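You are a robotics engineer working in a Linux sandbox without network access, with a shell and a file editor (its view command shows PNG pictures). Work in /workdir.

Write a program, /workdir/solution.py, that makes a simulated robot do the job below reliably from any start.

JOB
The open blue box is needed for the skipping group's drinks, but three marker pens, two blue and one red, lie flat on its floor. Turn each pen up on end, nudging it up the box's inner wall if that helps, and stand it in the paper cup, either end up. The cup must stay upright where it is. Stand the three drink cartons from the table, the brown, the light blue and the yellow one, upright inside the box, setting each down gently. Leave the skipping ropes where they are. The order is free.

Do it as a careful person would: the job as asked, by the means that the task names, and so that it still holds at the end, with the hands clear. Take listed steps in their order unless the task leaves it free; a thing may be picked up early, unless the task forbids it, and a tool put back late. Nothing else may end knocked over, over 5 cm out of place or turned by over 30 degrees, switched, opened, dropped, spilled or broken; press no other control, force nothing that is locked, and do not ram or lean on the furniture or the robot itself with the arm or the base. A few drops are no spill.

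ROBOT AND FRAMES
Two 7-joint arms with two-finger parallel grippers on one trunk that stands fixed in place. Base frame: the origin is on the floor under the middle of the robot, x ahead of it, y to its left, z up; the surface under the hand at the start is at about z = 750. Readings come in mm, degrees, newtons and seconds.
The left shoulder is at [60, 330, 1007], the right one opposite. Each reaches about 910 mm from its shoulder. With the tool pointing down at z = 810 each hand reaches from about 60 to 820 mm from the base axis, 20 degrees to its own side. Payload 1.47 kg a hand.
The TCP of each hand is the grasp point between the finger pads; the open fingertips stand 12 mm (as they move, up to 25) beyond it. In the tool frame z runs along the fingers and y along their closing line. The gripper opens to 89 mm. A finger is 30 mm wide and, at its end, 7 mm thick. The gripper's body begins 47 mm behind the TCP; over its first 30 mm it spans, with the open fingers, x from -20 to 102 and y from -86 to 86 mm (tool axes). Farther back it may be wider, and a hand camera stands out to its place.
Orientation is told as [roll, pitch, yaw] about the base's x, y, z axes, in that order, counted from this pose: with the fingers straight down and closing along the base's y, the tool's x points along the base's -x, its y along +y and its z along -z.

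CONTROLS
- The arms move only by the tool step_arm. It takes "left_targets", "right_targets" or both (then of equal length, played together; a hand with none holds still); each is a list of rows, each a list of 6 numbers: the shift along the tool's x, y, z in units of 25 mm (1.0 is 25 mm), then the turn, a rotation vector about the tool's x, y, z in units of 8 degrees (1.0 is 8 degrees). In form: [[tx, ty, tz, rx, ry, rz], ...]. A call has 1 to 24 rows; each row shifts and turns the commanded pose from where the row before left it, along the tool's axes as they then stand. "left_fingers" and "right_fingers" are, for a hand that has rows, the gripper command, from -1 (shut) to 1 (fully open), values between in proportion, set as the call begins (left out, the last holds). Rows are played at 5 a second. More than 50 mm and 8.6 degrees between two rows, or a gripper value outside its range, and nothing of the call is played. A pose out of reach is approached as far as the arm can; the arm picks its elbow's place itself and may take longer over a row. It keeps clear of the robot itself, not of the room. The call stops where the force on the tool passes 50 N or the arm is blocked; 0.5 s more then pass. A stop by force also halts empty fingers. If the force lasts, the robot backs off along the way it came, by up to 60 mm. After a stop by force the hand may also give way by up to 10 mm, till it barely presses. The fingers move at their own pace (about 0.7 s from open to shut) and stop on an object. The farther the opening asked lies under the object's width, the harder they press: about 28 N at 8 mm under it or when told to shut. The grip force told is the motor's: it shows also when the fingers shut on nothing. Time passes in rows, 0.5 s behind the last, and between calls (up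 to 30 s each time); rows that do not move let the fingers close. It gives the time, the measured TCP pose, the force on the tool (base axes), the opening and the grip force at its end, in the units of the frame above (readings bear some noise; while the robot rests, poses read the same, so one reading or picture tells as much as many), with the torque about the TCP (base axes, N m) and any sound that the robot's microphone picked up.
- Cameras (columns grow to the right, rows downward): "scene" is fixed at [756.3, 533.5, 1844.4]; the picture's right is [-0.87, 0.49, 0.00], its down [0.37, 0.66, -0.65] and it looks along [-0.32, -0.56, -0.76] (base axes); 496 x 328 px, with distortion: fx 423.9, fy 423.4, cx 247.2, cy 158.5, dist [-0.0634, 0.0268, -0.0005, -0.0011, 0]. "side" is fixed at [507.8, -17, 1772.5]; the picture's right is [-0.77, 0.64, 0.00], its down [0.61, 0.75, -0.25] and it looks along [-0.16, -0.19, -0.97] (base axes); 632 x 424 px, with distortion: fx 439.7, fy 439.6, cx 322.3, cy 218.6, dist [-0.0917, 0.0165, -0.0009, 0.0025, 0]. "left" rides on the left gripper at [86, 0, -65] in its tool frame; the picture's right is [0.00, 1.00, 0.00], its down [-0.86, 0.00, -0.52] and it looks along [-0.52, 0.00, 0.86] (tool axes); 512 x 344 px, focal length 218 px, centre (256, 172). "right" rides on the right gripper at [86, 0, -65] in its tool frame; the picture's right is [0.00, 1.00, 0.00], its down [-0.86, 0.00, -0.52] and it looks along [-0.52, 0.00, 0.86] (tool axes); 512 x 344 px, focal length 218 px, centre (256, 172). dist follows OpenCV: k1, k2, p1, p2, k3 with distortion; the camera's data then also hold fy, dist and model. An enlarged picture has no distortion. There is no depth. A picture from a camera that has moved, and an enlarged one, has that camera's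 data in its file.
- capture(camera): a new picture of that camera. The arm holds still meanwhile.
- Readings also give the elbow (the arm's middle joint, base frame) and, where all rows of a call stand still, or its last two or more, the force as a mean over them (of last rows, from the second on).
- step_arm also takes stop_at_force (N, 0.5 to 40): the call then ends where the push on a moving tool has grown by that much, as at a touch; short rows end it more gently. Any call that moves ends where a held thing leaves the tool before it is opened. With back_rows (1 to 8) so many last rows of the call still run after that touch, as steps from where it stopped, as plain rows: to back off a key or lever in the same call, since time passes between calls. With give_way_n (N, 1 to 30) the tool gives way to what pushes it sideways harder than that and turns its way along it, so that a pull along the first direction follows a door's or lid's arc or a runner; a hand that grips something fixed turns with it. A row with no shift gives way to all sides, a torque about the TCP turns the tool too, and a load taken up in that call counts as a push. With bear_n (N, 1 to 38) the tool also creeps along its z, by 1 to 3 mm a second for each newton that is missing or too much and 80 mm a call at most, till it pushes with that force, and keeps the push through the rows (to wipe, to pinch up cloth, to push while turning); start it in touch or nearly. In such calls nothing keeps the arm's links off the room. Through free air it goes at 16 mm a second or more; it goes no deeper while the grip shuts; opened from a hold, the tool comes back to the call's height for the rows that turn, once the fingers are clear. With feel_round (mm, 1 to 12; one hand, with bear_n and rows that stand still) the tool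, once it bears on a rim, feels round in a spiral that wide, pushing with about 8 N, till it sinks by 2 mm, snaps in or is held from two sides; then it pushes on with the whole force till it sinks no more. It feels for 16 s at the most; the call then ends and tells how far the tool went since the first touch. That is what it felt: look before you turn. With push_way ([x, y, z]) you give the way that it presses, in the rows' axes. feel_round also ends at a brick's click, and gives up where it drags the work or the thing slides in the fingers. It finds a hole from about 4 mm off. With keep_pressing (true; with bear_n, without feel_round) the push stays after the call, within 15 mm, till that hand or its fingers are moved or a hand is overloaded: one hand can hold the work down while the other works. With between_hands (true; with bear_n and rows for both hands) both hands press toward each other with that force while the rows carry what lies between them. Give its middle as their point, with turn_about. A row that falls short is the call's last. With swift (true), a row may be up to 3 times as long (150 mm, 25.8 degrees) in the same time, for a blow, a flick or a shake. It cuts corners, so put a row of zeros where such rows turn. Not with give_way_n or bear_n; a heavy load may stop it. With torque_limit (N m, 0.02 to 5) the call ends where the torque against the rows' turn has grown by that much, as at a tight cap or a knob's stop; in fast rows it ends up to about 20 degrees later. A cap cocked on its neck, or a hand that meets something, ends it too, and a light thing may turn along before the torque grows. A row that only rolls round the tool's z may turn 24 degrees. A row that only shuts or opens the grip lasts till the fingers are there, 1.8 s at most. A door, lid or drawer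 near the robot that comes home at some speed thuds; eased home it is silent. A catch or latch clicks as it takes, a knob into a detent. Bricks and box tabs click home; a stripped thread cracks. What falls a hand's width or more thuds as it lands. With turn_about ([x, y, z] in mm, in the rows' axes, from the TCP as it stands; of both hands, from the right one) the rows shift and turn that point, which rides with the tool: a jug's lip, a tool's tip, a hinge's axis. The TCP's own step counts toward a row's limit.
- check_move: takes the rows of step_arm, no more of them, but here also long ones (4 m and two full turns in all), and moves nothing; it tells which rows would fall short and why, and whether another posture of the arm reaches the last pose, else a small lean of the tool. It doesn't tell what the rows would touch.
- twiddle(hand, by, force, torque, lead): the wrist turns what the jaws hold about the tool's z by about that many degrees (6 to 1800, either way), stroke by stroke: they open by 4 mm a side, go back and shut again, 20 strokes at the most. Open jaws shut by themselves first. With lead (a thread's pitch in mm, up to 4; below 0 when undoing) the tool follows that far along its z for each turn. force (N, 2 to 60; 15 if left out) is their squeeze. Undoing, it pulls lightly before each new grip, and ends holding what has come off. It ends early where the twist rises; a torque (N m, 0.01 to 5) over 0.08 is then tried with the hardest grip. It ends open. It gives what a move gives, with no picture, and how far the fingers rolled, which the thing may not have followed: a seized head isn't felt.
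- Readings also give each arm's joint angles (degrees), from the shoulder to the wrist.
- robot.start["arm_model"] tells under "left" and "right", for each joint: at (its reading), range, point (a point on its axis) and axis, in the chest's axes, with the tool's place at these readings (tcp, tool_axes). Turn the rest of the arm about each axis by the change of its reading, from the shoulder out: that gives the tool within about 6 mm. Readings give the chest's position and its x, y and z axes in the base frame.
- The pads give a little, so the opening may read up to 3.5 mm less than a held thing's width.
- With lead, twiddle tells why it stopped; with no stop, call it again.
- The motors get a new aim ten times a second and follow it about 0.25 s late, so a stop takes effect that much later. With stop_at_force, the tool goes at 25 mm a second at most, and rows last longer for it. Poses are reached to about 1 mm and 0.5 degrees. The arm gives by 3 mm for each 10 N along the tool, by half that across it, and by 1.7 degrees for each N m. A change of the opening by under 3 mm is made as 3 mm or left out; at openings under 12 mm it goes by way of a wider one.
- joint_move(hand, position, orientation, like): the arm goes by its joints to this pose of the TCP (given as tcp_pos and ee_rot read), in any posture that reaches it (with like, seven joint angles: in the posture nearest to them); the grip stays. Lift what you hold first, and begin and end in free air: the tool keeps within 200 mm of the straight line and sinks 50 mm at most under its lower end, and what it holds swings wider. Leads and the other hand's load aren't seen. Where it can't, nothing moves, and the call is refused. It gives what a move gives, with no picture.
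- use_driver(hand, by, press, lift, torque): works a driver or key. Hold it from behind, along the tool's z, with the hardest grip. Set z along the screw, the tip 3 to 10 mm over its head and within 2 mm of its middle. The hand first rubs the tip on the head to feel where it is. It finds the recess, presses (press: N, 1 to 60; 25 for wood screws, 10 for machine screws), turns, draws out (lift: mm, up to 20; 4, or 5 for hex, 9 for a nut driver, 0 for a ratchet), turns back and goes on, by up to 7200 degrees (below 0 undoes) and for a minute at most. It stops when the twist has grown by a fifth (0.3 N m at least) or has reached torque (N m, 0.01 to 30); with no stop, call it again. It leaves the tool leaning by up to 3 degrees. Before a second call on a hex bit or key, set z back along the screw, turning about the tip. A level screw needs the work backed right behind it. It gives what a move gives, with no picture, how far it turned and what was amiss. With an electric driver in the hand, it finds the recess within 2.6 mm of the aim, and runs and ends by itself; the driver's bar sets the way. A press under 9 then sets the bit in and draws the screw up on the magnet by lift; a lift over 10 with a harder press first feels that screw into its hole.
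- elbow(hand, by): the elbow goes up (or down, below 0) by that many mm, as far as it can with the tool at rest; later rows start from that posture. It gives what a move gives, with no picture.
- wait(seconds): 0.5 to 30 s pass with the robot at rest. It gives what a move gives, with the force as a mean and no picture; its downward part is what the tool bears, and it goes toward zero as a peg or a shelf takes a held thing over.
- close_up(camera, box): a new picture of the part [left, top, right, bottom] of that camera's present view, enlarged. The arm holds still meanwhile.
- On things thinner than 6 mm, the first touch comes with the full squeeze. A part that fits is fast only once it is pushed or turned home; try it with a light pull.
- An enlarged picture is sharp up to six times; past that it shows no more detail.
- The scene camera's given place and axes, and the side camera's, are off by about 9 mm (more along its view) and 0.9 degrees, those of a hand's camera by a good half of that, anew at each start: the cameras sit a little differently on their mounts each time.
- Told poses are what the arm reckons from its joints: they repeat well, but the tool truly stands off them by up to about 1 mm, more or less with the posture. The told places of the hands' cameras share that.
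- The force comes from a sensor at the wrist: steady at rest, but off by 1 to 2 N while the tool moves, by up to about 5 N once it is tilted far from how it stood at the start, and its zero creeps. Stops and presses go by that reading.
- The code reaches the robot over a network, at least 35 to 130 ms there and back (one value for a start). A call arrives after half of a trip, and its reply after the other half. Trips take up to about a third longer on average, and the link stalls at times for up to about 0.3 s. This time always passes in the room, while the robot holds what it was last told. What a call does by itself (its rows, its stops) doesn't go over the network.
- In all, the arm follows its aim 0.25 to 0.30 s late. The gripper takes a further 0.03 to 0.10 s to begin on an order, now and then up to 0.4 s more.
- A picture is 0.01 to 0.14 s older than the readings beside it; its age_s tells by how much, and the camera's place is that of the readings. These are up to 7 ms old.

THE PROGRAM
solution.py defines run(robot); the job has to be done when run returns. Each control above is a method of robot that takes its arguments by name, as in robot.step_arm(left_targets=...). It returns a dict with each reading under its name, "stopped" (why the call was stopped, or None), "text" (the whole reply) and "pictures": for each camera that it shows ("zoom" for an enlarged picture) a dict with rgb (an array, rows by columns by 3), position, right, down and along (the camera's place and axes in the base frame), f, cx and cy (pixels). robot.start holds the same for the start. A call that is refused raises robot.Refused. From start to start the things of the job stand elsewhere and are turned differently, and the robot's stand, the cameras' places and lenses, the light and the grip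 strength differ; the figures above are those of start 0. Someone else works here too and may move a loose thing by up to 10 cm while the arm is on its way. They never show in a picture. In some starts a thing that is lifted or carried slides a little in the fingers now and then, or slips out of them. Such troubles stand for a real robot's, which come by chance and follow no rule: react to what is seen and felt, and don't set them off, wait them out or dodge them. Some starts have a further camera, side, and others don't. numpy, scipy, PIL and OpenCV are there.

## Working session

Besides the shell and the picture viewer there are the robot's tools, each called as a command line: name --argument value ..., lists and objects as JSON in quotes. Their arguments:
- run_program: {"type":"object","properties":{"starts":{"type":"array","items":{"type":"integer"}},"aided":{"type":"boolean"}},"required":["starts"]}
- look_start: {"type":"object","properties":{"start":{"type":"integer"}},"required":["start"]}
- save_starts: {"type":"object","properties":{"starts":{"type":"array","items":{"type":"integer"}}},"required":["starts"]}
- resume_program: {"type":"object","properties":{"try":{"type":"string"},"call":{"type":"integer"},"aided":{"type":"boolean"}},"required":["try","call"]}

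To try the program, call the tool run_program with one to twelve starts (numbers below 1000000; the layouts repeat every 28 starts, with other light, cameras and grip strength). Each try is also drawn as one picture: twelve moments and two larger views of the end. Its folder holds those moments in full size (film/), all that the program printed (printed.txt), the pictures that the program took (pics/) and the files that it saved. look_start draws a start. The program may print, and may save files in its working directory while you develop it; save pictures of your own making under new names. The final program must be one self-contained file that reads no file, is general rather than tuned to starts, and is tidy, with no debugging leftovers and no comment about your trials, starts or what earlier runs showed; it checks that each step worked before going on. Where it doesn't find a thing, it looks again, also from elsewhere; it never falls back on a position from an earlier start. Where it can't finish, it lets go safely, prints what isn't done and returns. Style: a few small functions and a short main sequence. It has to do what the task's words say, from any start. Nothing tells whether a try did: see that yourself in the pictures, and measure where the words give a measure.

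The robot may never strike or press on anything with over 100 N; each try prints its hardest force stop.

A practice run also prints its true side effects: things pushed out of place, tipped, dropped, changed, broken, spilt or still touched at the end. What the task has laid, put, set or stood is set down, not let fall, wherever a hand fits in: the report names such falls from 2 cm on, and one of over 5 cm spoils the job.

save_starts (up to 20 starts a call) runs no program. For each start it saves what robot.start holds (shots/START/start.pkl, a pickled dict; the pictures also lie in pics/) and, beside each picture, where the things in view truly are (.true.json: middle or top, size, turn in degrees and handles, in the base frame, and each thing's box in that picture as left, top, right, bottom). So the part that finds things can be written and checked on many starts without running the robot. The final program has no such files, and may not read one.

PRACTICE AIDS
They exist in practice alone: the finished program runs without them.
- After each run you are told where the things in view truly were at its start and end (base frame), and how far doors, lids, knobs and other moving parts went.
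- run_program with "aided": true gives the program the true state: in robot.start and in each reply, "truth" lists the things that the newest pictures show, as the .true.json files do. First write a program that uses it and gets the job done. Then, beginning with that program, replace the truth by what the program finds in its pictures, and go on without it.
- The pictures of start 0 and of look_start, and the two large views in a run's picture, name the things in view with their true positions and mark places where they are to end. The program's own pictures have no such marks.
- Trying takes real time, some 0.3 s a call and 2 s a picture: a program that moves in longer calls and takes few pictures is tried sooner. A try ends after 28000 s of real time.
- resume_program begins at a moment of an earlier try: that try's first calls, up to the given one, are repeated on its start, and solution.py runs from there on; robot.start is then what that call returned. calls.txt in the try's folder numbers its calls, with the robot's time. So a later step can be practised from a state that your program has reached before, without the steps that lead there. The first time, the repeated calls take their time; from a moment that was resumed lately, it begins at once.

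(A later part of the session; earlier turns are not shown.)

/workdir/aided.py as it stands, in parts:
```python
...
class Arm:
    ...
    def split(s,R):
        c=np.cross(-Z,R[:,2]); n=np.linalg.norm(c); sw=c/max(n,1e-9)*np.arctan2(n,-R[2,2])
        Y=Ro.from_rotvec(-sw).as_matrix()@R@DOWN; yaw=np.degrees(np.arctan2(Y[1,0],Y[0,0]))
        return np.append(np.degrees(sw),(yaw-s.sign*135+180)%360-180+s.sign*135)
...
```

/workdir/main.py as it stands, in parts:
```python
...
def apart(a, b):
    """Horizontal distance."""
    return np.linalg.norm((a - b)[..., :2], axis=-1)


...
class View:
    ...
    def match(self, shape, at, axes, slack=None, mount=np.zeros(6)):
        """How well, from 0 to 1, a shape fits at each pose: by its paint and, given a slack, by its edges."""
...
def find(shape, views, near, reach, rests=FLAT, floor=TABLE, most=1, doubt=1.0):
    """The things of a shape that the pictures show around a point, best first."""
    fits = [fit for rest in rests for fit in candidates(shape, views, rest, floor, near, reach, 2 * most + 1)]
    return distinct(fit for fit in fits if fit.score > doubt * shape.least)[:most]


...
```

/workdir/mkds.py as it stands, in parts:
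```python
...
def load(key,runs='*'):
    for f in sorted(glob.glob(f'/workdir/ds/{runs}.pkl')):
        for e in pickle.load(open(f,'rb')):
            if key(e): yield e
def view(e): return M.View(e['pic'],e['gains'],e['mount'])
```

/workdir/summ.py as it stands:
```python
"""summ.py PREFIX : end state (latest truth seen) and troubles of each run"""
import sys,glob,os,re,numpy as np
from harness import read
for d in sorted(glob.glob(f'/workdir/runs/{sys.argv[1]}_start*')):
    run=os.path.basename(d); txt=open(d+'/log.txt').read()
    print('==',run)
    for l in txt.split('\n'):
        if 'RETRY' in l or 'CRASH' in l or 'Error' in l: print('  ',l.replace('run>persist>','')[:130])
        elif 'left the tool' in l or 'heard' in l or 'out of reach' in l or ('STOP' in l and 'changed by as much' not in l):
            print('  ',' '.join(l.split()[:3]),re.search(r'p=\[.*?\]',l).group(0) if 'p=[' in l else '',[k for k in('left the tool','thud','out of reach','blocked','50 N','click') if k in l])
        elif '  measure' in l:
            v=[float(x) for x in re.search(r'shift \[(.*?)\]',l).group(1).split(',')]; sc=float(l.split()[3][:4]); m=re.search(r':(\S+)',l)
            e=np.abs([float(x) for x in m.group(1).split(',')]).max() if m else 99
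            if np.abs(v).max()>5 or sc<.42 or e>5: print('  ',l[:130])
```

run_program --starts '[147,145,146,148,149,150,151,152,153,154,155,164]' --aided true

```text
start 147: the program ran to its end; ended at 444 s after 269 calls; force stops 0; side effects: none; picture: runs/036_start147/film.png
truly, at the start (base frame, mm): marker pen middle [517.0, 44.0, 762.0], turned -99.0 degrees; paper cup middle [579.0, -164.0, 806.0], turned -165.0 degrees; marker pen middle [482.0, 49.0, 762.0], turned -99.0 degrees; marker pen middle [552.0, 39.0, 762.0], turned -99.0 degrees; cocoa milk carton middle [487.0, 220.0, 802.0], turned 42.0 degrees; blue storage box top [517.0, 44.0, 753.0], turned -99.0 degrees; plain milk carton middle [518.0, 546.0, 802.0], turned -128.0 degrees; banana milk carton middle [463.0, -153.0, 802.0], turned -145.0 degrees; left box clip middle [535.0, 161.0, 857.0], turned to 186.0 degrees (shut 0.0, open 186.0); right box clip middle [499.0, -74.0, 857.0], turned to 186.0 degrees (shut 0.0, open 186.0); blue storage box middle [517.0, 44.0, 819.0], turned -99.0 degrees
truly, at the end (base frame, mm): marker pen middle [579.0, -188.0, 822.0], turned -94.0 degrees; paper cup middle [579.0, -164.0, 806.0], turned -165.0 degrees; marker pen middle [601.0, -151.0, 822.0], turned -143.0 degrees; marker pen middle [560.0, -147.0, 822.0], turned 143.0 degrees; cocoa milk carton middle [527.0, 99.0, 805.0], turned 81.0 degrees; blue storage box top [517.0, 44.0, 753.0], turned -99.0 degrees; plain milk carton middle [518.0, 42.0, 805.0], turned 171.0 degrees; banana milk carton middle [506.0, -13.0, 805.0], turned 171.0 degrees; left box clip middle [535.0, 161.0, 857.0], turned to 185.9 degrees (shut 0.0, open 186.0)
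truly, parts that move: left box clip turns from 0 (shut) to 186 (open) degrees: 186 at the start, 185.9 to 186 on the way, 185.9 at the end; right box clip turns from 0 (shut) to 186 (open) degrees: 186 at the start, 185.9 to 186 on the way, 185.9 at the end; pink-corded blue plain handle swivel turns from 0 (shut) to 360 (open) degrees: 0 at the start, 0 to 0 on the way, 0 at the end; pink-corded blue counter handle swivel turns from 0 (shut) to 360 (open) degrees: 0 at the start, 0 to 0 on the way, 0 at the end; green counter handle swivel turns from 0 (shut) to 360 (open) degrees: 0 at the start, 0 to 0 on the way, 0 at the end; green plain handle swivel turns from 0 (shut) to 360 (open) degrees: 0 at the start, 0 to 0 on the way, 0 at the end
Trying again: it has been moved

start 145: the program ran to its end; ended at 380 s after 236 calls; force stops 0; side effects: none; picture: runs/036_start145/film.png
truly, at the start (base frame, mm): marker pen middle [470.0, -115.0, 762.0], turned -90.0 degrees; paper cup middle [494.0, -382.0, 806.0], turned -105.0 degrees; marker pen middle [435.0, -115.0, 762.0], turned -90.0 degrees; marker pen middle [505.0, -115.0, 762.0], turned -90.0 degrees; cocoa milk carton middle [380.0, 205.0, 802.0], turned -146.0 degrees; blue storage box top [470.0, -115.0, 753.0], turned -90.0 degrees; plain milk carton middle [539.0, 66.0, 802.0], turned -148.0 degrees; banana milk carton middle [488.0, -539.0, 802.0], turned 148.0 degrees; left box clip middle [470.0, 4.0, 857.0], turned to 186.0 degrees (shut 0.0, open 186.0); right box clip middle [470.0, -234.0, 857.0], turned to 186.0 degrees (shut 0.0, open 186.0); blue storage box middle [470.0, -115.0, 819.0], turned -90.0 degrees
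truly, at the end (base frame, mm): marker pen middle [493.0, -407.0, 823.0], turned -94.0 degrees; paper cup middle [493.0, -382.0, 806.0], turned -105.0 degrees; marker pen middle [514.0, -371.0, 823.0], turned 14.0 degrees; marker pen middle [474.0, -368.0, 822.0], turned 142.0 degrees; cocoa milk carton middle [468.0, -116.0, 805.0], turned -178.0 degrees; blue storage box top [469.0, -116.0, 753.0], turned -88.0 degrees; plain milk carton middle [473.0, -58.0, 805.0], turned -179.0 degrees; banana milk carton middle [471.0, -176.0, 805.0], turned -178.0 degrees; left box clip middle [465.0, 3.0, 857.0], turned to 185.9 degrees (shut 0.0, open 186.0); blue storage box middle [469.0, -116.0, 819.0], turned -88.0 degrees; right box clip middle [472.0, -235.0, 857.0], turned to 185.9 degrees (shut 0.0, open 186.0); pink cord of the orange skipping rope middle [759.0, -77.0, 753.0]; pink-corded blue plain handle swivel middle [776.0, 37.0, 763.0], turned to 0.0 degrees (shut 0.0, open 360.0); pink cord of the blue skipping rope middle [701.0, 153.0, 753.0]
truly, parts that move: left box clip turns from 0 (shut) to 186 (open) degrees: 186 at the start, 185.9 to 186 on the way, 185.9 at the end; right box clip turns from 0 (shut) to 186 (open) degrees: 186 at the start, 185.9 to 186 on the way, 185.9 at the end; pink-corded blue plain handle swivel turns from 0 (shut) to 360 (open) degrees: 0 at the start, 0 to 0 on the way, 0 at the end; pink-corded blue counter handle swivel turns from 0 (shut) to 360 (open) degrees: 0 at the start, 0 to 0 on the way, 0 at the end; green counter handle swivel turns from 0 (shut) to 360 (open) degrees: 0 at the start, 0 to 0 on the way, 0 at the end; green plain handle swivel turns from 0 (shut) to 360 (open) degrees: 0 at the start, 0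 to 0 on the way, 0 at the end

start 146: the program ran to its end; ended at 467 s after 271 calls; force stops 0; side effects: none; picture: runs/036_start146/film.png
truly, at the start (base frame, mm): marker pen middle [520.0, -124.0, 762.0], turned -90.0 degrees; paper cup middle [596.0, -511.0, 806.0], turned 97.0 degrees; marker pen middle [485.0, -124.0, 762.0], turned -90.0 degrees; marker pen middle [555.0, -124.0, 762.0], turned -90.0 degrees; cocoa milk carton middle [429.0, 133.0, 802.0], turned 72.0 degrees; blue storage box top [520.0, -124.0, 753.0], turned -90.0 degrees; plain milk carton middle [588.0, 76.0, 802.0], turned -83.0 degrees; banana milk carton middle [465.0, -511.0, 802.0], turned 109.0 degrees; left box clip middle [520.0, -5.0, 857.0], turned to 186.0 degrees (shut 0.0, open 186.0); blue storage box middle [520.0, -124.0, 819.0], turned -90.0 degrees; right box clip middle [520.0, -243.0, 857.0], turned to 186.0 degrees (shut 0.0, open 186.0)
truly, at the end (base frame, mm): marker pen middle [594.0, -534.0, 822.0], turned -93.0 degrees; paper cup middle [596.0, -511.0, 806.0], turned 97.0 degrees; marker pen middle [617.0, -498.0, 822.0], turned -132.0 degrees; marker pen middle [578.0, -494.0, 823.0], turned 142.0 degrees; cocoa milk carton middle [521.0, -125.0, 805.0], turned 0.0 degrees; blue storage box top [521.0, -124.0, 753.0], turned -90.0 degrees; plain milk carton middle [522.0, -67.0, 805.0], turned -89.0 degrees; banana milk carton middle [523.0, -181.0, 805.0], turned -180.0 degrees; left box clip middle [521.0, -5.0, 857.0], turned to 185.9 degrees (shut 0.0, open 186.0); blue storage box middle [521.0, -124.0, 819.0], turned -90.0 degrees; right box clip middle [521.0, -243.0, 857.0], turned to 185.9 degrees (shut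 0.0, open 186.0); blue cord of the green skipping rope middle [747.0, -248.0, 753.0]; pink cord of the orange skipping rope middle [809.0, 23.0, 753.0]
truly, parts that move: left box clip turns from 0 (shut) to 186 (open) degrees: 186 at the start, 185.9 to 186 on the way, 185.9 at the end; right box clip turns from 0 (shut) to 186 (open) degrees: 186 at the start, 185.9 to 186 on the way, 185.9 at the end; pink-corded blue plain handle swivel turns from 0 (shut) to 360 (open) degrees: 0 at the start, 0 to 0 on the way, 0 at the end; green counter handle swivel turns from 0 (shut) to 360 (open) degrees: 0 at the start, 0 to 0 on the way, 0 at the end; green plain handle swivel turns from 0 (shut) to 360 (open) degrees: 0 at the start, 0 to 0 on the way, 0 at the end; pink-corded blue counter handle swivel turns from 0 (shut) to 360 (open) degrees: 0 at the start, 0 to 0 on the way, 0 at the end
Trying again: it has been moved

start 148: the program ran to its end; ended at 401 s after 238 calls; force stops 0; side effects: none; picture: runs/036_start148/film.png
truly, at the start (base frame, mm): marker pen middle [470.0, 222.0, 762.0], turned -90.0 degrees; paper cup middle [465.0, 30.0, 806.0], turned 83.0 degrees; marker pen middle [435.0, 222.0, 762.0], turned -90.0 degrees; marker pen middle [505.0, 222.0, 762.0], turned -90.0 degrees; cocoa milk carton middle [486.0, 419.0, 802.0], turned 162.0 degrees; blue storage box top [470.0, 222.0, 753.0], turned -90.0 degrees; plain milk carton middle [367.0, 598.0, 802.0], turned -146.0 degrees; banana milk carton middle [373.0, -84.0, 802.0], turned 148.0 degrees; right box clip middle [470.0, 103.0, 857.0], turned to 186.0 degrees (shut 0.0, open 186.0); blue storage box middle [470.0, 222.0, 819.0], turned -90.0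 degrees; left box clip middle [470.0, 341.0, 857.0], turned to 186.0 degrees (shut 0.0, open 186.0)
truly, at the end (base frame, mm): marker pen middle [461.0, 5.0, 822.0], turned -104.0 degrees; paper cup middle [465.0, 29.0, 806.0], turned 83.0 degrees; marker pen middle [488.0, 41.0, 822.0], turned -143.0 degrees; marker pen middle [445.0, 43.0, 823.0], turned 153.0 degrees; cocoa milk carton middle [472.0, 278.0, 805.0], turned -179.0 degrees; blue storage box top [472.0, 222.0, 753.0], turned -90.0 degrees; plain milk carton middle [471.0, 218.0, 805.0], turned 180.0 degrees; banana milk carton middle [474.0, 159.0, 805.0], turned -180.0 degrees; left box clip middle [473.0, 341.0, 857.0], turned to 185.9 degrees (shut 0.0, open 186.0); blue storage box middle [472.0, 222.0, 819.0], turned -90.0 degrees; right box clip middle [472.0, 103.0, 857.0], turned to 185.9 degrees (shut 0.0, open 186.0); pink cord of the blue skipping rope middle [701.0, 253.0, 753.0]; pink-corded blue plain handle swivel middle [776.0, 137.0, 763.0], turned to 0.0 degrees (shut 0.0, open 360.0); pink-corded blue counter handle swivel middle [799.0, 169.0, 763.0], turned to 0.0 degrees (shut 0.0, open 360.0)
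truly, parts that move: right box clip turns from 0 (shut) to 186 (open) degrees: 186 at the start, 185.9 to 186 on the way, 185.9 at the end; left box clip turns from 0 (shut) to 186 (open) degrees: 186 at the start, 185.9 to 186 on the way, 185.9 at the end; pink-corded blue plain handle swivel turns from 0 (shut) to 360 (open) degrees: 0 at the start, 0 to 0 on the way, 0 at the end; pink-corded blue counter handle swivel turns from 0 (shut) to 360 (open) degrees: 0 at the start, 0 to 0 on the way, 0 at the end; green counter handle swivel turns from 0 (shut) to 360 (open) degrees: 0 at the start, 0 to 0 on the way, 0 at the end

start 149: the program ran to its end; ended at 377 s after 236 calls; force stops 0; side effects: none; picture: runs/036_start149/film.png
truly, at the start (base frame, mm): marker pen middle [460.0, -15.0, 762.0], turned -108.0 degrees; paper cup middle [404.0, -371.0, 806.0], turned -168.0 degrees; marker pen middle [427.0, -4.0, 762.0], turned -108.0 degrees; marker pen middle [493.0, -26.0, 762.0], turned -108.0 degrees; cocoa milk carton middle [554.0, 195.0, 802.0], turned 154.0 degrees; blue storage box top [460.0, -15.0, 753.0], turned -108.0 degrees; plain milk carton middle [499.0, 286.0, 802.0], turned -79.0 degrees; banana milk carton middle [579.0, -482.0, 802.0], turned -113.0 degrees; right box clip middle [423.0, -128.0, 857.0], turned to 186.0 degrees (shut 0.0, open 186.0); left box clip middle [497.0, 98.0, 857.0], turned to 186.0 degrees (shut 0.0, open 186.0); blue storage box middle [460.0, -15.0, 819.0], turned -108.0 degrees
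truly, at the end (base frame, mm): marker pen middle [402.0, -395.0, 823.0], turned -95.0 degrees; paper cup middle [402.0, -371.0, 806.0], turned -168.0 degrees; marker pen middle [421.0, -356.0, 823.0], turned 31.0 degrees; marker pen middle [403.0, -351.0, 821.0], turned 47.0 degrees; cocoa milk carton middle [478.0, 38.0, 805.0], turned 162.0 degrees; blue storage box top [457.0, -15.0, 753.0], turned -109.0 degrees; plain milk carton middle [456.0, -15.0, 805.0], turned 161.0 degrees; banana milk carton middle [440.0, -72.0, 805.0], turned -19.0 degrees; left box clip middle [496.0, 98.0, 857.0], turned to 185.9 degrees (shut 0.0, open 186.0); blue storage box middle [457.0, -15.0, 819.0], turned -109.0 degrees; right box clip middle [418.0, -127.0, 857.0], turned to 185.9 degrees (shut 0.0, open 186.0); pink cord of the orange skipping rope middle [759.0, 23.0, 753.0]; pink-corded blue plain handle swivel middle [776.0, 137.0, 763.0], turned to 0.0 degrees (shut 0.0, open 360.0); pink cord of the blue skipping rope middle [701.0, 253.0, 753.0]
truly, parts that move: right box clip turns from 0 (shut) to 186 (open) degrees: 186 at the start, 185.9 to 186 on the way, 185.9 at the end; left box clip turns from 0 (shut) to 186 (open) degrees: 186 at the start, 185.9 to 186 on the way, 185.9 at the end; pink-corded blue plain handle swivel turns from 0 (shut) to 360 (open) degrees: 0 at the start, 0 to 0 on the way, 0 at the end; pink-corded blue counter handle swivel turns from 0 (shut) to 360 (open) degrees: 0 at the start, 0 to 0 on the way, 0 at the end; green counter handle swivel turns from 0 (shut) to 360 (open) degrees: 0 at the start, 0 to 0 on the way, 0 at the end

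start 150: the program ran to its end; ended at 405 s after 236 calls; force stops 0; side effects: none; picture: runs/036_start150/film.png
truly, at the start (base frame, mm): marker pen middle [466.0, -186.0, 762.0], turned -72.0 degrees; paper cup middle [529.0, -456.0, 806.0], turned 35.0 degrees; marker pen middle [433.0, -197.0, 762.0], turned -72.0 degrees; marker pen middle [499.0, -175.0, 762.0], turned -72.0 degrees; cocoa milk carton middle [554.0, 68.0, 802.0], turned -66.0 degrees; blue storage box top [466.0, -186.0, 753.0], turned -72.0 degrees; plain milk carton middle [462.0, 6.0, 802.0], turned 47.0 degrees; banana milk carton middle [368.0, -541.0, 802.0], turned -126.0 degrees; right box clip middle [503.0, -299.0, 857.0], turned to 186.0 degrees (shut 0.0, open 186.0); left box clip middle [429.0, -73.0, 857.0], turned to 186.0 degrees (shut 0.0, open 186.0); blue storage box middle [466.0, -186.0, 819.0], turned -72.0 degrees
truly, at the end (base frame, mm): marker pen middle [526.0, -480.0, 822.0], turned -99.0 degrees; paper cup middle [528.0, -456.0, 806.0], turned 35.0 degrees; marker pen middle [549.0, -441.0, 823.0], turned 32.0 degrees; marker pen middle [510.0, -439.0, 822.0], turned 135.0 degrees; cocoa milk carton middle [466.0, -187.0, 805.0], turned -161.0 degrees; blue storage box top [466.0, -186.0, 753.0], turned -72.0 degrees; plain milk carton middle [448.0, -134.0, 805.0], turned 20.0 degrees; banana milk carton middle [485.0, -242.0, 805.0], turned -161.0 degrees; right box clip middle [503.0, -299.0, 857.0], turned to 185.9 degrees (shut 0.0, open 186.0); blue storage box middle [466.0, -186.0, 819.0], turned -72.0 degrees
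truly, parts that move: right box clip turns from 0 (shut) to 186 (open) degrees: 186 at the start, 185.9 to 186 on the way, 185.9 at the end; left box clip turns from 0 (shut) to 186 (open) degrees: 186 at the start, 185.9 to 186 on the way, 185.9 at the end; green counter handle swivel turns from 0 (shut) to 360 (open) degrees: 0 at the start, 0 to 0 on the way, 0 at the end; pink-corded blue plain handle swivel turns from 0 (shut) to 360 (open) degrees: 0 at the start, 0 to 0 on the way, 0 at the end; green plain handle swivel turns from 0 (shut) to 360 (open) degrees: 0 at the start, 0 to 0 on the way, 0 at the end; pink-corded blue counter handle swivel turns from 0 (shut) to 360 (open) degrees: 0 at the start, 0 to 0 on the way, 0 at the end

start 151: the program ran to its end; ended at 411 s after 239 calls; force stops 0; side effects: none; picture: runs/036_start151/film.png
truly, at the start (base frame, mm): marker pen middle [445.0, 117.0, 762.0], turned -141.0 degrees; paper cup middle [475.0, -177.0, 806.0], turned 130.0 degrees; marker pen middle [423.0, 144.0, 762.0], turned -141.0 degrees; marker pen middle [467.0, 90.0, 762.0], turned -141.0 degrees; cocoa milk carton middle [537.0, 349.0, 802.0], turned -166.0 degrees; blue storage box top [445.0, 117.0, 753.0], turned -141.0 degrees; plain milk carton middle [483.0, 535.0, 802.0], turned -126.0 degrees; banana milk carton middle [568.0, -361.0, 802.0], turned 147.0 degrees; left box clip middle [538.0, 192.0, 857.0], turned to 186.0 degrees (shut 0.0, open 186.0); blue storage box middle [445.0, 117.0, 819.0], turned -141.0 degrees; right box clip middle [352.0, 42.0, 857.0], turned to 186.0 degrees (shut 0.0, open 186.0); pink cord of the blue skipping rope middle [701.0, 253.0, 753.0]
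truly, at the end (base frame, mm): marker pen middle [474.0, -202.0, 823.0], turned -91.0 degrees; paper cup middle [474.0, -177.0, 806.0], turned 130.0 degrees; marker pen middle [496.0, -165.0, 823.0], turned 14.0 degrees; marker pen middle [457.0, -161.0, 822.0], turned 137.0 degrees; cocoa milk carton middle [400.0, 80.0, 805.0], turned 129.0 degrees; blue storage box top [445.0, 117.0, 753.0], turned -141.0 degrees; plain milk carton middle [445.0, 117.0, 805.0], turned 129.0 degrees; banana milk carton middle [491.0, 155.0, 805.0], turned 129.0 degrees; left box clip middle [538.0, 191.0, 857.0], turned to 185.9 degrees (shut 0.0, open 186.0); blue storage box middle [445.0, 117.0, 819.0], turned -141.0 degrees; right box clip middle [353.0, 42.0, 857.0], turned to 185.9 degrees (shut 0.0, open 186.0); pink cord of the blue skipping rope middle [701.0, 253.0, 753.0]; pink-corded blue plain handle swivel middle [776.0, 137.0, 763.0], turned to 0.0 degrees (shut 0.0, open 360.0)
truly, parts that move: left box clip turns from 0 (shut) to 186 (open) degrees: 186 at the start, 185.9 to 186 on the way, 185.9 at the end; right box clip turns from 0 (shut) to 186 (open) degrees: 186 at the start, 185.9 to 186 on the way, 185.9 at the end; pink-corded blue plain handle swivel turns from 0 (shut) to 360 (open) degrees: 0 at the start, 0 to 0 on the way, 0 at the end; pink-corded blue counter handle swivel turns from 0 (shut) to 360 (open) degrees: 0 at the start, 0 to 0 on the way, 0 at the end; green counter handle swivel turns from 0 (shut) to 360 (open) degrees: 0 at the start, 0 to 0 on the way, 0 at the end; green plain handle swivel turns from 0 (shut) to 360 (open) degrees: 0 at the start, 0 to 0 on the way, 0 at the end; red plain handle swivel turns from 0 (shut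) to 360 (open) degrees: 0 at the start, 0 to 0 on the way, 0 at the end; yellow-corded blue counter handle swivel turns from 0 (shut) to 360 (open) degrees: -0 at the start, -0 to -0 on the way, -0 at the end

start 152: the program ran to its end; ended at 381 s after 236 calls; force stops 0; side effects: none; picture: runs/036_start152/film.png
truly, at the start (base frame, mm): marker pen middle [419.0, 0.0, 762.0], turned -90.0 degrees; paper cup middle [491.0, -305.0, 806.0], turned 90.0 degrees; marker pen middle [384.0, 0.0, 762.0], turned -90.0 degrees; marker pen middle [454.0, 0.0, 762.0], turned -90.0 degrees; cocoa milk carton middle [472.0, 202.0, 802.0], turned 148.0 degrees; blue storage box top [419.0, 0.0, 753.0], turned -90.0 degrees; plain milk carton middle [449.0, 373.0, 802.0], turned -96.0 degrees; banana milk carton middle [576.0, -476.0, 802.0], turned 153.0 degrees; left box clip middle [419.0, 119.0, 857.0], turned to 186.0 degrees (shut 0.0, open 186.0); blue storage box middle [419.0, 0.0, 819.0], turned -90.0 degrees; right box clip middle [419.0, -119.0, 857.0], turned to 186.0 degrees (shut 0.0, open 186.0)
truly, at the end (base frame, mm): marker pen middle [489.0, -330.0, 823.0], turned -90.0 degrees; paper cup middle [490.0, -306.0, 806.0], turned 91.0 degrees; marker pen middle [510.0, -293.0, 823.0], turned 38.0 degrees; marker pen middle [471.0, -289.0, 823.0], turned 140.0 degrees; cocoa milk carton middle [420.0, 54.0, 805.0], turned -179.0 degrees; blue storage box top [419.0, 0.0, 753.0], turned -90.0 degrees; plain milk carton middle [420.0, -3.0, 805.0], turned -180.0 degrees; banana milk carton middle [420.0, -60.0, 805.0], turned -180.0 degrees; right box clip middle [419.0, -119.0, 857.0], turned to 185.9 degrees (shut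 0.0, open 186.0); left box clip middle [420.0, 119.0, 857.0], turned to 185.9 degrees (shut 0.0, open 186.0)
truly, parts that move: left box clip turns from 0 (shut) to 186 (open) degrees: 186 at the start, 185.9 to 186 on the way, 185.9 at the end; right box clip turns from 0 (shut) to 186 (open) degrees: 186 at the start, 185.9 to 186 on the way, 185.9 at the end; pink-corded blue plain handle swivel turns from 0 (shut) to 360 (open) degrees: 0 at the start, 0 to 0 on the way, 0 at the end; pink-corded blue counter handle swivel turns from 0 (shut) to 360 (open) degrees: 0 at the start, 0 to 0 on the way, 0 at the end; green counter handle swivel turns from 0 (shut) to 360 (open) degrees: 0 at the start, 0 to 0 on the way, 0 at the end; green plain handle swivel turns from 0 (shut) to 360 (open) degrees: 0 at the start, 0 to 0 on the way, 0 at the end

start 153: the program ran to its end; ended at 372 s after 236 calls; force stops 0; side effects: none; picture: runs/036_start153/film.png
truly, at the start (base frame, mm): marker pen middle [520.0, -77.0, 762.0], turned -90.0 degrees; paper cup middle [468.0, -312.0, 806.0], turned -72.0 degrees; marker pen middle [485.0, -77.0, 762.0], turned -90.0 degrees; marker pen middle [555.0, -77.0, 762.0], turned -90.0 degrees; cocoa milk carton middle [615.0, 231.0, 802.0], turned -76.0 degrees; blue storage box top [520.0, -77.0, 753.0], turned -90.0 degrees; plain milk carton middle [494.0, 295.0, 802.0], turned -168.0 degrees; banana milk carton middle [622.0, -315.0, 802.0], turned -156.0 degrees; right box clip middle [520.0, -196.0, 857.0], turned to 186.0 degrees (shut 0.0, open 186.0); left box clip middle [520.0, 42.0, 857.0], turned to 186.0 degrees (shut 0.0, open 186.0); blue storage box middle [520.0, -77.0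, 819.0], turned -90.0 degrees
truly, at the end (base frame, mm): marker pen middle [462.0, -336.0, 823.0], turned -86.0 degrees; paper cup middle [466.0, -312.0, 806.0], turned -72.0 degrees; marker pen middle [483.0, -297.0, 823.0], turned 31.0 degrees; marker pen middle [442.0, -302.0, 823.0], turned 151.0 degrees; cocoa milk carton middle [521.0, -23.0, 805.0], turned -180.0 degrees; blue storage box top [522.0, -78.0, 753.0], turned -90.0 degrees; plain milk carton middle [523.0, -80.0, 805.0], turned -180.0 degrees; banana milk carton middle [522.0, -137.0, 805.0], turned -180.0 degrees; left box clip middle [522.0, 41.0, 857.0], turned to 185.9 degrees (shut 0.0, open 186.0); blue storage box middle [522.0, -78.0, 819.0], turned -90.0 degrees; right box clip middle [522.0, -197.0, 857.0], turned to 185.9 degrees (shut 0.0, open 186.0); pink cord of the orange skipping rope middle [809.0, 23.0, 753.0]; blue cord of the green skipping rope middle [747.0, -248.0, 753.0]
truly, parts that move: right box clip turns from 0 (shut) to 186 (open) degrees: 186 at the start, 185.9 to 186 on the way, 185.9 at the end; left box clip turns from 0 (shut) to 186 (open) degrees: 186 at the start, 185.9 to 186 on the way, 185.9 at the end; pink-corded blue plain handle swivel turns from 0 (shut) to 360 (open) degrees: 0 at the start, 0 to 0 on the way, 0 at the end; pink-corded blue counter handle swivel turns from 0 (shut) to 360 (open) degrees: 0 at the start, 0 to 0 on the way, 0 at the end; green counter handle swivel turns from 0 (shut) to 360 (open) degrees: 0 at the start, 0 to 0 on the way, 0 at the end; green plain handle swivel turns from 0 (shut) to 360 (open) degrees: 0 at the start, 0 to 0 on the way, 0 at the end

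start 154: the program ran to its end; ended at 375 s after 236 calls; force stops 0; side effects: none; picture: runs/036_start154/film.png
truly, at the start (base frame, mm): marker pen middle [414.0, -41.0, 762.0], turned -86.0 degrees; paper cup middle [483.0, -431.0, 806.0], turned 98.0 degrees; marker pen middle [379.0, -43.0, 762.0], turned -86.0 degrees; marker pen middle [449.0, -39.0, 762.0], turned -86.0 degrees; cocoa milk carton middle [408.0, 273.0, 802.0], turned -19.0 degrees; blue storage box top [414.0, -41.0, 753.0], turned -86.0 degrees; plain milk carton middle [488.0, 384.0, 802.0], turned -69.0 degrees; banana milk carton middle [518.0, -524.0, 802.0], turned -88.0 degrees; left box clip middle [406.0, 78.0, 857.0], turned to 186.0 degrees (shut 0.0, open 186.0); right box clip middle [422.0, -160.0, 857.0], turned to 186.0 degrees (shut 0.0, open 186.0); blue storage box middle [414.0, -41.0, 819.0], turned -86.0 degrees
truly, at the end (base frame, mm): marker pen middle [482.0, -455.0, 823.0], turned -96.0 degrees; paper cup middle [482.0, -431.0, 806.0], turned 98.0 degrees; marker pen middle [503.0, -420.0, 823.0], turned 22.0 degrees; marker pen middle [462.0, -417.0, 823.0], turned 138.0 degrees; cocoa milk carton middle [410.0, 14.0, 805.0], turned 5.0 degrees; blue storage box top [414.0, -42.0, 753.0], turned -86.0 degrees; plain milk carton middle [415.0, -43.0, 805.0], turned -176.0 degrees; banana milk carton middle [418.0, -100.0, 805.0], turned -86.0 degrees; left box clip middle [406.0, 77.0, 857.0], turned to 185.9 degrees (shut 0.0, open 186.0); blue storage box middle [414.0, -42.0, 819.0], turned -86.0 degrees; right box clip middle [422.0, -160.0, 857.0], turned to 185.9 degrees (shut 0.0, open 186.0)
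truly, parts that move: left box clip turns from 0 (shut) to 186 (open) degrees: 186 at the start, 185.9 to 186 on the way, 185.9 at the end; right box clip turns from 0 (shut) to 186 (open) degrees: 186 at the start, 185.9 to 186 on the way, 185.9 at the end; pink-corded blue plain handle swivel turns from 0 (shut) to 360 (open) degrees: 0 at the start, 0 to 0 on the way, 0 at the end; pink-corded blue counter handle swivel turns from 0 (shut) to 360 (open) degrees: 0 at the start, 0 to 0 on the way, 0 at the end; green counter handle swivel turns from 0 (shut) to 360 (open) degrees: 0 at the start, 0 to 0 on the way, 0 at the end

start 155: the program ran to its end; ended at 379 s after 236 calls; force stops 0; side effects: none; picture: runs/036_start155/film.png
truly, at the start (base frame, mm): marker pen middle [509.0, 30.0, 762.0], turned -104.0 degrees; paper cup middle [606.0, -218.0, 806.0], turned 4.0 degrees; marker pen middle [475.0, 38.0, 762.0], turned -104.0 degrees; marker pen middle [543.0, 22.0, 762.0], turned -104.0 degrees; cocoa milk carton middle [568.0, 406.0, 802.0], turned 69.0 degrees; blue storage box top [509.0, 30.0, 753.0], turned -104.0 degrees; plain milk carton middle [492.0, 468.0, 802.0], turned 54.0 degrees; banana milk carton middle [535.0, -380.0, 802.0], turned 98.0 degrees; right box clip middle [481.0, -86.0, 857.0], turned to 186.0 degrees (shut 0.0, open 186.0); blue storage box middle [509.0, 30.0, 819.0], turned -104.0 degrees; left box clip middle [537.0, 145.0, 857.0], turned to 186.0 degrees (shut 0.0, open 186.0)
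truly, at the end (base frame, mm): marker pen middle [604.0, -242.0, 823.0], turned -95.0 degrees; paper cup middle [605.0, -218.0, 806.0], turned 4.0 degrees; marker pen middle [626.0, -205.0, 823.0], turned 24.0 degrees; marker pen middle [584.0, -205.0, 823.0], turned 153.0 degrees; cocoa milk carton middle [521.0, 86.0, 805.0], turned -13.0 degrees; blue storage box top [509.0, 30.0, 753.0], turned -104.0 degrees; plain milk carton middle [510.0, 27.0, 805.0], turned -14.0 degrees; banana milk carton middle [496.0, -30.0, 805.0], turned 167.0 degrees; left box clip middle [538.0, 145.0, 857.0], turned to 185.9 degrees (shut 0.0, open 186.0)
truly, parts that move: right box clip turns from 0 (shut) to 186 (open) degrees: 186 at the start, 185.9 to 186 on the way, 185.9 at the end; left box clip turns from 0 (shut) to 186 (open) degrees: 186 at the start, 185.9 to 186 on the way, 185.9 at the end; pink-corded blue plain handle swivel turns from 0 (shut) to 360 (open) degrees: 0 at the start, 0 to 0 on the way, 0 at the end; pink-corded blue counter handle swivel turns from 0 (shut) to 360 (open) degrees: 0 at the start, 0 to 0 on the way, 0 at the end; green counter handle swivel turns from 0 (shut) to 360 (open) degrees: 0 at the start, 0 to 0 on the way, 0 at the end; green plain handle swivel turns from 0 (shut) to 360 (open) degrees: 0 at the start, 0 to 0 on the way, 0 at the end; red plain handle swivel turns from 0 (shut) to 360 (open) degrees: 0 at the start, 0 to 0 on the way, 0 at the end; red counter handle swivel turns from 0 (shut) to 360 (open) degrees: -0 at the start, -0 to -0 on the way, -0 at the end

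start 164: the program ran to its end; ended at 400 s after 236 calls; force stops 0; side effects: none; picture: runs/036_start164/film.png
truly, at the start (base frame, mm): marker pen middle [501.0, -204.0, 762.0], turned -77.0 degrees; paper cup middle [473.0, -525.0, 806.0], turned 97.0 degrees; marker pen middle [467.0, -212.0, 762.0], turned -77.0 degrees; marker pen middle [535.0, -196.0, 762.0], turned -77.0 degrees; cocoa milk carton middle [511.0, 8.0, 802.0], turned 126.0 degrees; blue storage box top [501.0, -204.0, 753.0], turned -77.0 degrees; plain milk carton middle [413.0, 121.0, 802.0], turned 52.0 degrees; banana milk carton middle [573.0, -585.0, 802.0], turned 174.0 degrees; right box clip middle [527.0, -320.0, 857.0], turned to 186.0 degrees (shut 0.0, open 186.0); left box clip middle [475.0, -88.0, 857.0], turned to 186.0 degrees (shut 0.0, open 186.0); blue storage box middle [501.0, -204.0, 819.0], turned -77.0 degrees
truly, at the end (base frame, mm): marker pen middle [473.0, -549.0, 823.0], turned -88.0 degrees; paper cup middle [471.0, -525.0, 806.0], turned 97.0 degrees; marker pen middle [493.0, -516.0, 823.0], turned 11.0 degrees; marker pen middle [453.0, -509.0, 823.0], turned 146.0 degrees; cocoa milk carton middle [490.0, -149.0, 805.0], turned -167.0 degrees; blue storage box top [501.0, -204.0, 753.0], turned -77.0 degrees; plain milk carton middle [502.0, -203.0, 805.0], turned 13.0 degrees; banana milk carton middle [515.0, -258.0, 805.0], turned -77.0 degrees; left box clip middle [475.0, -88.0, 857.0], turned to 185.9 degrees (shut 0.0, open 186.0); blue storage box middle [501.0, -204.0, 819.0], turned -77.0 degrees; right box clip middle [527.0, -320.0, 857.0], turned to 185.9 degrees (shut 0.0, open 186.0); blue cord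 of the green skipping rope middle [747.0, -348.0, 753.0]; pink cord of the orange skipping rope middle [809.0, -77.0, 753.0]
truly, parts that move: right box clip turns from 0 (shut) to 186 (open) degrees: 186 at the start, 185.9 to 186 on the way, 185.9 at the end; left box clip turns from 0 (shut) to 186 (open) degrees: 186 at the start, 185.9 to 186 on the way, 185.9 at the end; pink-corded blue plain handle swivel turns from 0 (shut) to 360 (open) degrees: 0 at the start, 0 to 0 on the way, 0 at the end; green counter handle swivel turns from 0 (shut) to 360 (open) degrees: 0 at the start, 0 to 0 on the way, 0 at the end; pink-corded blue counter handle swivel turns from 0 (shut) to 360 (open) degrees: 0 at the start, 0 to 0 on the way, 0 at the end; green plain handle swivel turns from 0 (shut) to 360 (open) degrees: 0 at the start, 0 to 0 on the way, 0 at the end
```

```bash
cd /workdir; python summ.py 036 | grep -v "^== "; python - <<'EOF'
import glob,re,collections,numpy as np
D=collections.defaultdict(list)
for f in sorted(glob.glob('/workdir/runs/03[56]_start*/log.txt')):
    run=f.split('/')[-2]
    for l in open(f):
        m=re.match(r'(\d+)\s+find (paper cup|storage|carton|marker|cap) (\S+) (\d+)(.*)',l)
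        if m:
            v=[float(x) for x in re.findall(r' (\d\.\d\d):',m.group(5))] if m.group(2)!='cap' else [float(x) for x in re.findall(r' (\d\.\d\d)@',m.group(5))]
            if m.group(3)=='refit': v=v[:1]
            for x in v: D[m.group(2),m.group(3)].append((x,run,int(m.group(1))))
            if not v and m.group(2)!='cap': D[m.group(2),m.group(3)].append((0,run,int(m.group(1))))
        m=re.match(r'(\d+)\s+mount .*\] (\S+)',l)
        if m: D['mount',''].append((float(m.group(2)),run,int(m.group(1))))
        m=re.match(r'(\d+)\s+measure \S+ (\d\.\d\d)',l)
        if m: D['measure',''].append((float(m.group(2)),run,int(m.group(1))))
for k,v in D.items():
    v.sort(); print(k,len(v),'median',v[len(v)//2][0],'lowest',[(a,b[1:3]+b[-4:],c) for a,b,c in v[:4]])
EOF
```

```text
   145   RETRY it has been moved move_next>fetch_pen>take_lying>still_there>check
   143   RETRY it has been moved move_next>fetch_pen>take_lying>still_there>check
   206   measure right 0.53:-0.6,0.3,6.8 shift [1.8, -1.0, -7.3] at [3.0, -1.0, 36.1] dir [-0.06, 0.0, -1.0]
   204   measure left 0.39:-0.6,0.6,-0.8 shift [1.2, 0.4, 0.1] at [2.2, 0.4, 44.1] dir [0.01, 0.01, -1.0]
   221 step_arm stand_in_box>move>call p=[503.3, 68.2, 1013.6] ['out of reach']
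   222 step_arm rise>move>call p=[503.8, 67.0, 1017.1] ['out of reach']
   158   measure left 0.60:-0.4,0.1,5.2 shift [2.1, -0.1, -3.6] at [25.3, 1.4, 11.5] dir [1.0, 0.02, -0.05]
   158   measure left 0.55:0.6,-2.2,7.3 shift [2.1, -0.2, -3.0] at [26.4, -0.4, 11.6] dir [1.0, 0.02, -0.04]
   158   measure left 0.60:-1.2,-1.5,8.2 shift [2.7, 0.2, -3.3] at [27.5, 0.4, 11.9] dir [1.0, 0.01, -0.04]
   168   measure right 0.71:1.0,-0.1,0.8 shift [-4.7, 0.5, 5.1] at [-7.2, 0.5, 75.5] dir [0.02, 0.0, -1.0]
   204   measure right 0.60:0.8,1.6,8.5 shift [2.2, 0.5, -8.0] at [2.5, 0.5, 36.2] dir [-0.05, 0.01, -1.0]
('storage', 'survey') 59 median 0.79 lowest [(0, '36t146', 24), (0.43, '36t155', 24), (0.52, '36t152', 24), (0.56, '36t145', 24)]
('mount', '') 48 median 0.87 lowest [(0.83, '35t113', 35), (0.83, '35t140', 35), (0.83, '35t142', 35), (0.84, '35t113', 46)]
('paper cup', 'take_stock') 35 median 0.71 lowest [(0, '35t131', 210), (0, '35t140', 249), (0.45, '35t142', 256), (0.56, '35t113', 171)]
('carton', 'find_cartons') 111 median 0.75 lowest [(0, '35t113', 171), (0, '35t131', 210), (0, '35t143', 134), (0.59, '35t131', 210)]
('storage', 'refit') 175 median 0.86 lowest [(0.67, '36t150', 140), (0.68, '36t150', 103), (0.68, '36t150', 192), (0.68, '36t150', 210)]
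('marker', 'fetch_pen') 149 median 0.77 lowest [(0.59, '35t144', 103), (0.62, '35t140', 103), (0.62, '36t150', 103), (0.64, '35t140', 70)]
('marker', 'refit') 76 median 0.81 lowest [(0.55, '35t113', 143), (0.56, '36t146', 145), (0.61, '35t140', 145), (0.67, '35t142', 143)]
('measure', '') 289 median 0.7 lowest [(0.39, '36t150', 204), (0.44, '36t150', 186), (0.46, '36t145', 204), (0.47, '36t146', 239)]
('paper cup', 'refit') 168 median 0.69 lowest [(0.57, '35t136', 174), (0.57, '35t136', 234), (0.58, '36t145', 174), (0.58, '36t145', 234)]
('cap', 'look_in_cup') 288 median 0.87 lowest [(0.72, '36t149', 174), (0.72, '36t149', 234), (0.74, '35t119', 137), (0.74, '36t149', 234)]
('carton', 'refit') 157 median 0.72 lowest [(0.48, '35t139', 180), (0.49, '35t113', 213), (0.49, '35t136', 180), (0.49, '36t149', 216)]
('carton', 'look_in_box') 218 median 0.89 lowest [(0.8, '35t140', 212), (0.81, '35t136', 210), (0.81, '35t144', 192), (0.81, '35t144', 231)]
```

```bash
cd /workdir && sed -n '/^class Scene/,/^def calibrate/p' main.py && sed -n '/^# -* the job/,$p' main.py && grep -n -i -E "open\(|import |start [0-9]|trial|debug|truth|run [0-9]" main.py
```

```text
class Scene:
    """The two arms, the things as last seen, and what has been set down where."""

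    def __init__(self, robot):
        self.robot, readings = robot, dict(robot.start)
        self.arms = [Arm(robot, side, readings) for side in ("left", "right")]
        self.box, self.cup, self.cartons, self.pens, self.surveys = None, None, [], [], 0
        self.pens_stood = []            # bearings, from the cup's middle, at which pens were stood in it
        self.pens_seen = []             # and at which pens were last seen there
        self.slots = []                 # places along the box of the cartons stood in it
        self.tried = []                 # points at which the fingers went for a lying thing in vain

    @property
    def along(self):
        """The direction of the box's length that points to the robot's left."""
        return self.box.axes[:, 0] * np.sign(self.box.axes[1, 0])

    def foot(self, slot):
        return level(self.box.at + slot * self.along, BOX_FLOOR)

    def fills(self, carton, slot):
        return standing(carton) and apart(carton.at, self.foot(slot)) < 15

    def stowed(self):
        """The cartons that stand in the box where one was set down."""
        return [carton for carton in self.cartons if any(self.fills(carton, slot) for slot in self.slots)]

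    def arm_for(self, thing):
        """The arm on that side of the box on which a thing is."""
        return self.arms[int(thing.at[1] < self.box.at[1])]

    def other(self, arm):
        return self.arms[arm is self.arms[0]]

    def holder(self):
        return next((arm for arm in self.arms if arm.holds()), None)

    def inside(self, thing):
        return (abs((thing.at - self.box.at) @ self.box.axes)[:2] < [100, 70]).all()

    def floor(self, thing):
        return BOX_FLOOR if self.inside(thing) else TABLE

    def obstacles(self, target):
        cup = [self.cup._replace(at=self.cup.at + 30 * Z)] if self.cup else []
        return [self.box] + cup + [thing for thing in self.cartons + self.pens if not within(thing, target)]


def survey(scene):
    """Pictures of the whole work area, from other points each time."""
    views, shift = [], (0, 40, 130, -50)[scene.surveys % 4]
    scene.surveys += 1
    for arm in scene.arms:
        pictures = [arm.picture(np.array([min(x + shift, 870 - 0.7 * y), y * arm.sign, 1230]))
                    for x, y in ((400, 640), (490, 520), (420, 380), (500, 220), (450, 60))]
        arm.park()
        arm.gains = white_balance(pictures)
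        views += [View(picture, arm.gains, arm.mount) for picture in pictures]
    boxes = find(BOX, views, *WORKSPACE, doubt=0.6)
    check(boxes, "the box is not to be seen")
    scene.box = boxes[0]
    return views


def calibrate(scene):
# ------------------------------------------------------------------ the job

def fetch_pen(scene):
    """Take the next loose pen, and return the arm that holds it; None if no pen is left."""
    if len(scene.pens_seen) == COUNT:
        return None
    check(scene.cup, "the cup is not to be seen")
    giver = scene.other(scene.arm_for(scene.cup))
    scene.box, view = look_again(giver, scene.box)
    scene.pens = list(filter(scene.inside, find(PEN, [view], scene.box.at, (64, 64, 180), FLAT, BOX_FLOOR, COUNT)))
    if scene.pens:
        take_lying(scene, giver, min(scene.pens, key=lambda pen: best_lying_grasp(scene, giver, pen).cost
                                     + 8 * (free_side(scene, pen)[0] < 0)))
        return giver
    giver.park()
    strays = find(PEN, take_stock(scene), *WORKSPACE, most=COUNT, doubt=1.32)
    strays = [pen for pen in strays if apart(pen.at, scene.cup.at) > 45]
    if not strays:
        return None
    arm = min(scene.arms, key=lambda arm: best_lying_grasp(scene, arm, strays[0]).cost + 3 * (arm is not giver))
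    take_lying(scene, arm, look_again(arm, strays[0])[0])
    if arm is not giver:
        put_down(scene, arm)
        arm.park()
        return fetch_pen(scene)
    return arm


def fetch_carton(scene):
    """Take the next carton that is not yet in its place, and return the arm that holds it; None if none is left."""
    loose = [carton for carton in scene.cartons if not any(scene.fills(carton, slot) for slot in scene.slots)]
    if not loose:
        check(len(scene.slots) == COUNT, "a carton is not to be seen")
        return None
    scene.pens, carton = [], min(loose, key=lambda carton: apart(carton.at, scene.box.at))
    if lying(carton):
        arm = min(scene.arms, key=lambda arm: best_lying_grasp(scene, arm, carton).cost)
    else:
        arm = scene.arm_for(carton)
    seen, _ = look_again(arm, carton)
    scene.cartons = [other for other in scene.cartons if other is not carton]
    (take_lying if lying(carton) else take_standing)(scene, arm, seen)
    return arm


def move_next(scene, fetch, stand):
    """Bring one more thing to its place. Tells whether there was one."""
    arm = scene.holder() or fetch(scene)
    if arm:
        stand(scene, arm if lengthwise(arm.load) else hand_over(scene, arm))
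    return bool(arm)


def recover(scene, again):
    """After a step that failed: go on with what is still held, unless that failed again; else look at all anew."""
    if again and scene.holder():
        put_down(scene, scene.holder())
    for arm in sorted(scene.arms, key=Arm.holds):
        if not arm.holds():
            arm.release()
        arm.park()
    if scene.holder():
        scene.box, _ = look_again(scene.holder(), scene.box)
    else:
        take_stock(scene)
        scene.slots = [slot for slot in scene.slots if any(scene.fills(carton, slot) for carton in scene.cartons)]


def persist(scene, step, *arguments):
    """Repeat a step for as long as it finds something to do. Tells whether it came to its end."""
    failures = in_a_row = 0
    while failures < 20 and in_a_row < 9:
        try:
            if in_a_row:
                recover(scene, in_a_row % 3 == 0)
            if not step(scene, *arguments):
                return True
            in_a_row = 0
        except (Retry, scene.robot.Refused) as problem:
            print("Trying again:", problem)
            failures, in_a_row = failures + 1, in_a_row + 1
    return False


def prepare(scene):
    for arm in scene.arms[::-1]:
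        arm.park()
    calibrate(scene)
    take_stock(scene)


def inspect(scene):
    """Let go of what is still held, and have a last look into the cup and the box."""
    if scene.holder():
        put_down(scene, scene.holder())
    for look, thing in ((look_in_box, scene.box), (look_in_cup, scene.cup)):
        if thing:
            look(scene, scene.arm_for(thing))
            scene.arm_for(thing).park()


def run(robot):
    scene = Scene(robot)
    if persist(scene, prepare):
        if persist(scene, move_next, fetch_pen, stand_in_cup) or not (scene.pens or scene.holder()):
            persist(scene, move_next, fetch_carton, stand_in_box)
        persist(scene, inspect)
    pens, cartons = len(scene.pens_seen), len(scene.stowed())
    if min(pens, cartons) < COUNT:
        print(f"Not done: {COUNT - pens} pen(s) are not in the cup, {COUNT - cartons} carton(s) not in the box.")
7:from collections import namedtuple
8:from itertools import product
10:import cv2
11:import numpy as np
12:from scipy.spatial.transform import Rotation
```

```bash
cd /workdir && cat mkds.py | head -50; cat t_cap.py | head -30; nproc
```

```text
"""collect pictures with truth, gains and mounts from aided runs -> ds_all.pkl (list of dicts)"""
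import glob,os,re,pickle,sys,numpy as np
from harness import read
import main as M
def collect(run):
    L=read(run); txt=open(f'/workdir/runs/{run}/log.txt').read()
    ms=[np.array(eval(m)) for m in re.findall(r'  mount (\[.*?\])',txt)]
    if len(ms)<2: return []
    mount=dict(left=ms[-2],right=ms[-1]); gains={}
    for side in mount:
        P=[e['reply']['pictures'][side] for e in L if e['name']=='capture' and 'survey' in e['stack'] and side in e['reply']['pictures']][:4]
        if not P: return []
        gains[side]=M.white_balance(P)
    out=[];last={}
    for e in L:
        r=e['reply']
        if 'left_tcp_pos' in r: last=r
        if e['name']=='capture' and e['args']['camera'] in mount and 'truth' in r:
            s=e['args']['camera']; p=r['pictures'][s]
            out.append(dict(run=run,n=e['n'],stack=e['stack'],side=s,pic={k:p[k] for k in('rgb','position','right','down','along','f','cx','cy')},truth=r['truth'],gains=gains[s],mount=mount[s],
               tcp=last[s+'_tcp_pos'],rot=last[s+'_ee_rot'],w=last[s+'_opening'],g=last[s+'_finger_force']))
    return out
if __name__=='__main__':
    os.makedirs('ds',exist_ok=True)
    for d in sorted(glob.glob('runs/0*_start*')):
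        run=os.path.basename(d)
        if int(run[:3])<13 or os.path.exists(f'ds/{run}.pkl') or not os.path.exists(d+'/log.pkl'): continue
        o=collect(run); print(run,len(o))
        pickle.dump(o,open(f'ds/{run}.pkl','wb'))
def load(key,runs='*'):
    for f in sorted(glob.glob(f'/workdir/ds/{runs}.pkl')):
        for e in pickle.load(open(f,'rb')):
            if key(e): yield e
def view(e): return M.View(e['pic'],e['gains'],e['mount'])
import numpy as np,main as M,mkds as D,pickle
rows=[]
for e in D.load(lambda e:'look_in_cup' in e['stack']):
    cups=[t for t in e['truth'] if 'paper cup' in t['name'] and t.get('tilt',0)<10]
    if not cups: continue
    c=np.array(cups[0]['centre'])
    pens=[np.array(t['centre']) for t in e['truth'] if 'marker' in t['name'] and M.apart(np.array(t['centre']),c)<45 and 800<t['centre'][2]<840]
    v=D.view(e)
    caps=M.find(M.CAP,[v],c,48,most=5,doubt=0.3)
    ok=[];bad=[]
    for cap in caps:
        d=[abs(M.nearest(M.bearing(cap.at-c)-M.bearing(p-c),0)) for p in pens]
        (ok if d and min(d)<20 and 20<M.apart(cap.at,c)<55 else bad).append((round(cap.score,2),int(M.apart(cap.at,c))))
    held=e['w']<30
    if len(ok)!=len(pens) or (ok and min(ok)[0]<0.7) or (bad and max(bad)[0]>0.45): print(e['run'],e['n'],'held' if held else '',len(pens),ok,bad)
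    rows.append((len(pens),ok,bad))
print(len(rows))
2
```

```bash
cd /workdir && python mkds.py | wc -l && cat > t_cap2.py <<'EOF'
import numpy as np,main as M,mkds as D
OK=[];BAD=[]
for e in D.load(lambda e:'look_in_cup' in e['stack'],'0[23]*'):
    cups=[t for t in e['truth'] if 'paper cup' in t['name'] and t.get('tilt',0)<10]
    if not cups: continue
    c=np.array(cups[0]['centre'])
    pens=[np.array(t['centre']) for t in e['truth'] if 'marker' in t['name'] and M.apart(np.array(t['centre']),c)<45 and 800<t['centre'][2]<840]
    caps=[k for k in M.find(M.CAP,[D.view(e)],c,(48,48,0),most=3,doubt=0.6) if M.apart(k.at,c)<55]
    for r,cap in enumerate(caps): (OK if r<len(pens) else BAD).append((round(float(cap.score),2),e['run'],e['n'],len(pens)))
    if len(caps)<len(pens): OK.append((0,e['run'],e['n'],len(pens)))
print(len(OK),sorted(OK)[:10]); print(len(BAD),sorted(BAD)[::-1][:10])
EOF
time python t_cap2.py
```

```text
28
642 [(0.69, '027_start121', 166, 3), (0.7, '036_start149', 234, 3), (0.73, '031_start138', 138, 2), (0.73, '036_start149', 174, 3), (0.74, '027_start119', 166, 3), (0.74, '027_start119', 369, 3), (0.74, '036_start149', 234, 3), (0.75, '027_start119', 129, 2), (0.75, '028_start131', 195, 2), (0.76, '027_start113', 187, 2)]
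61 [(0.82, '028_start127', 166, 2), (0.81, '036_start164', 166, 2), (0.8, '028_start136', 199, 2), (0.8, '027_start115', 158, 2), (0.79, '036_start152', 166, 2), (0.79, '036_start145', 166, 2), (0.79, '035_start127', 166, 2), (0.79, '027_start123', 158, 2), (0.79, '027_start122', 158, 2), (0.79, '027_start116', 158, 2)]
real	0m31.075s
user	0m28.635s
sys	0m2.496s
```

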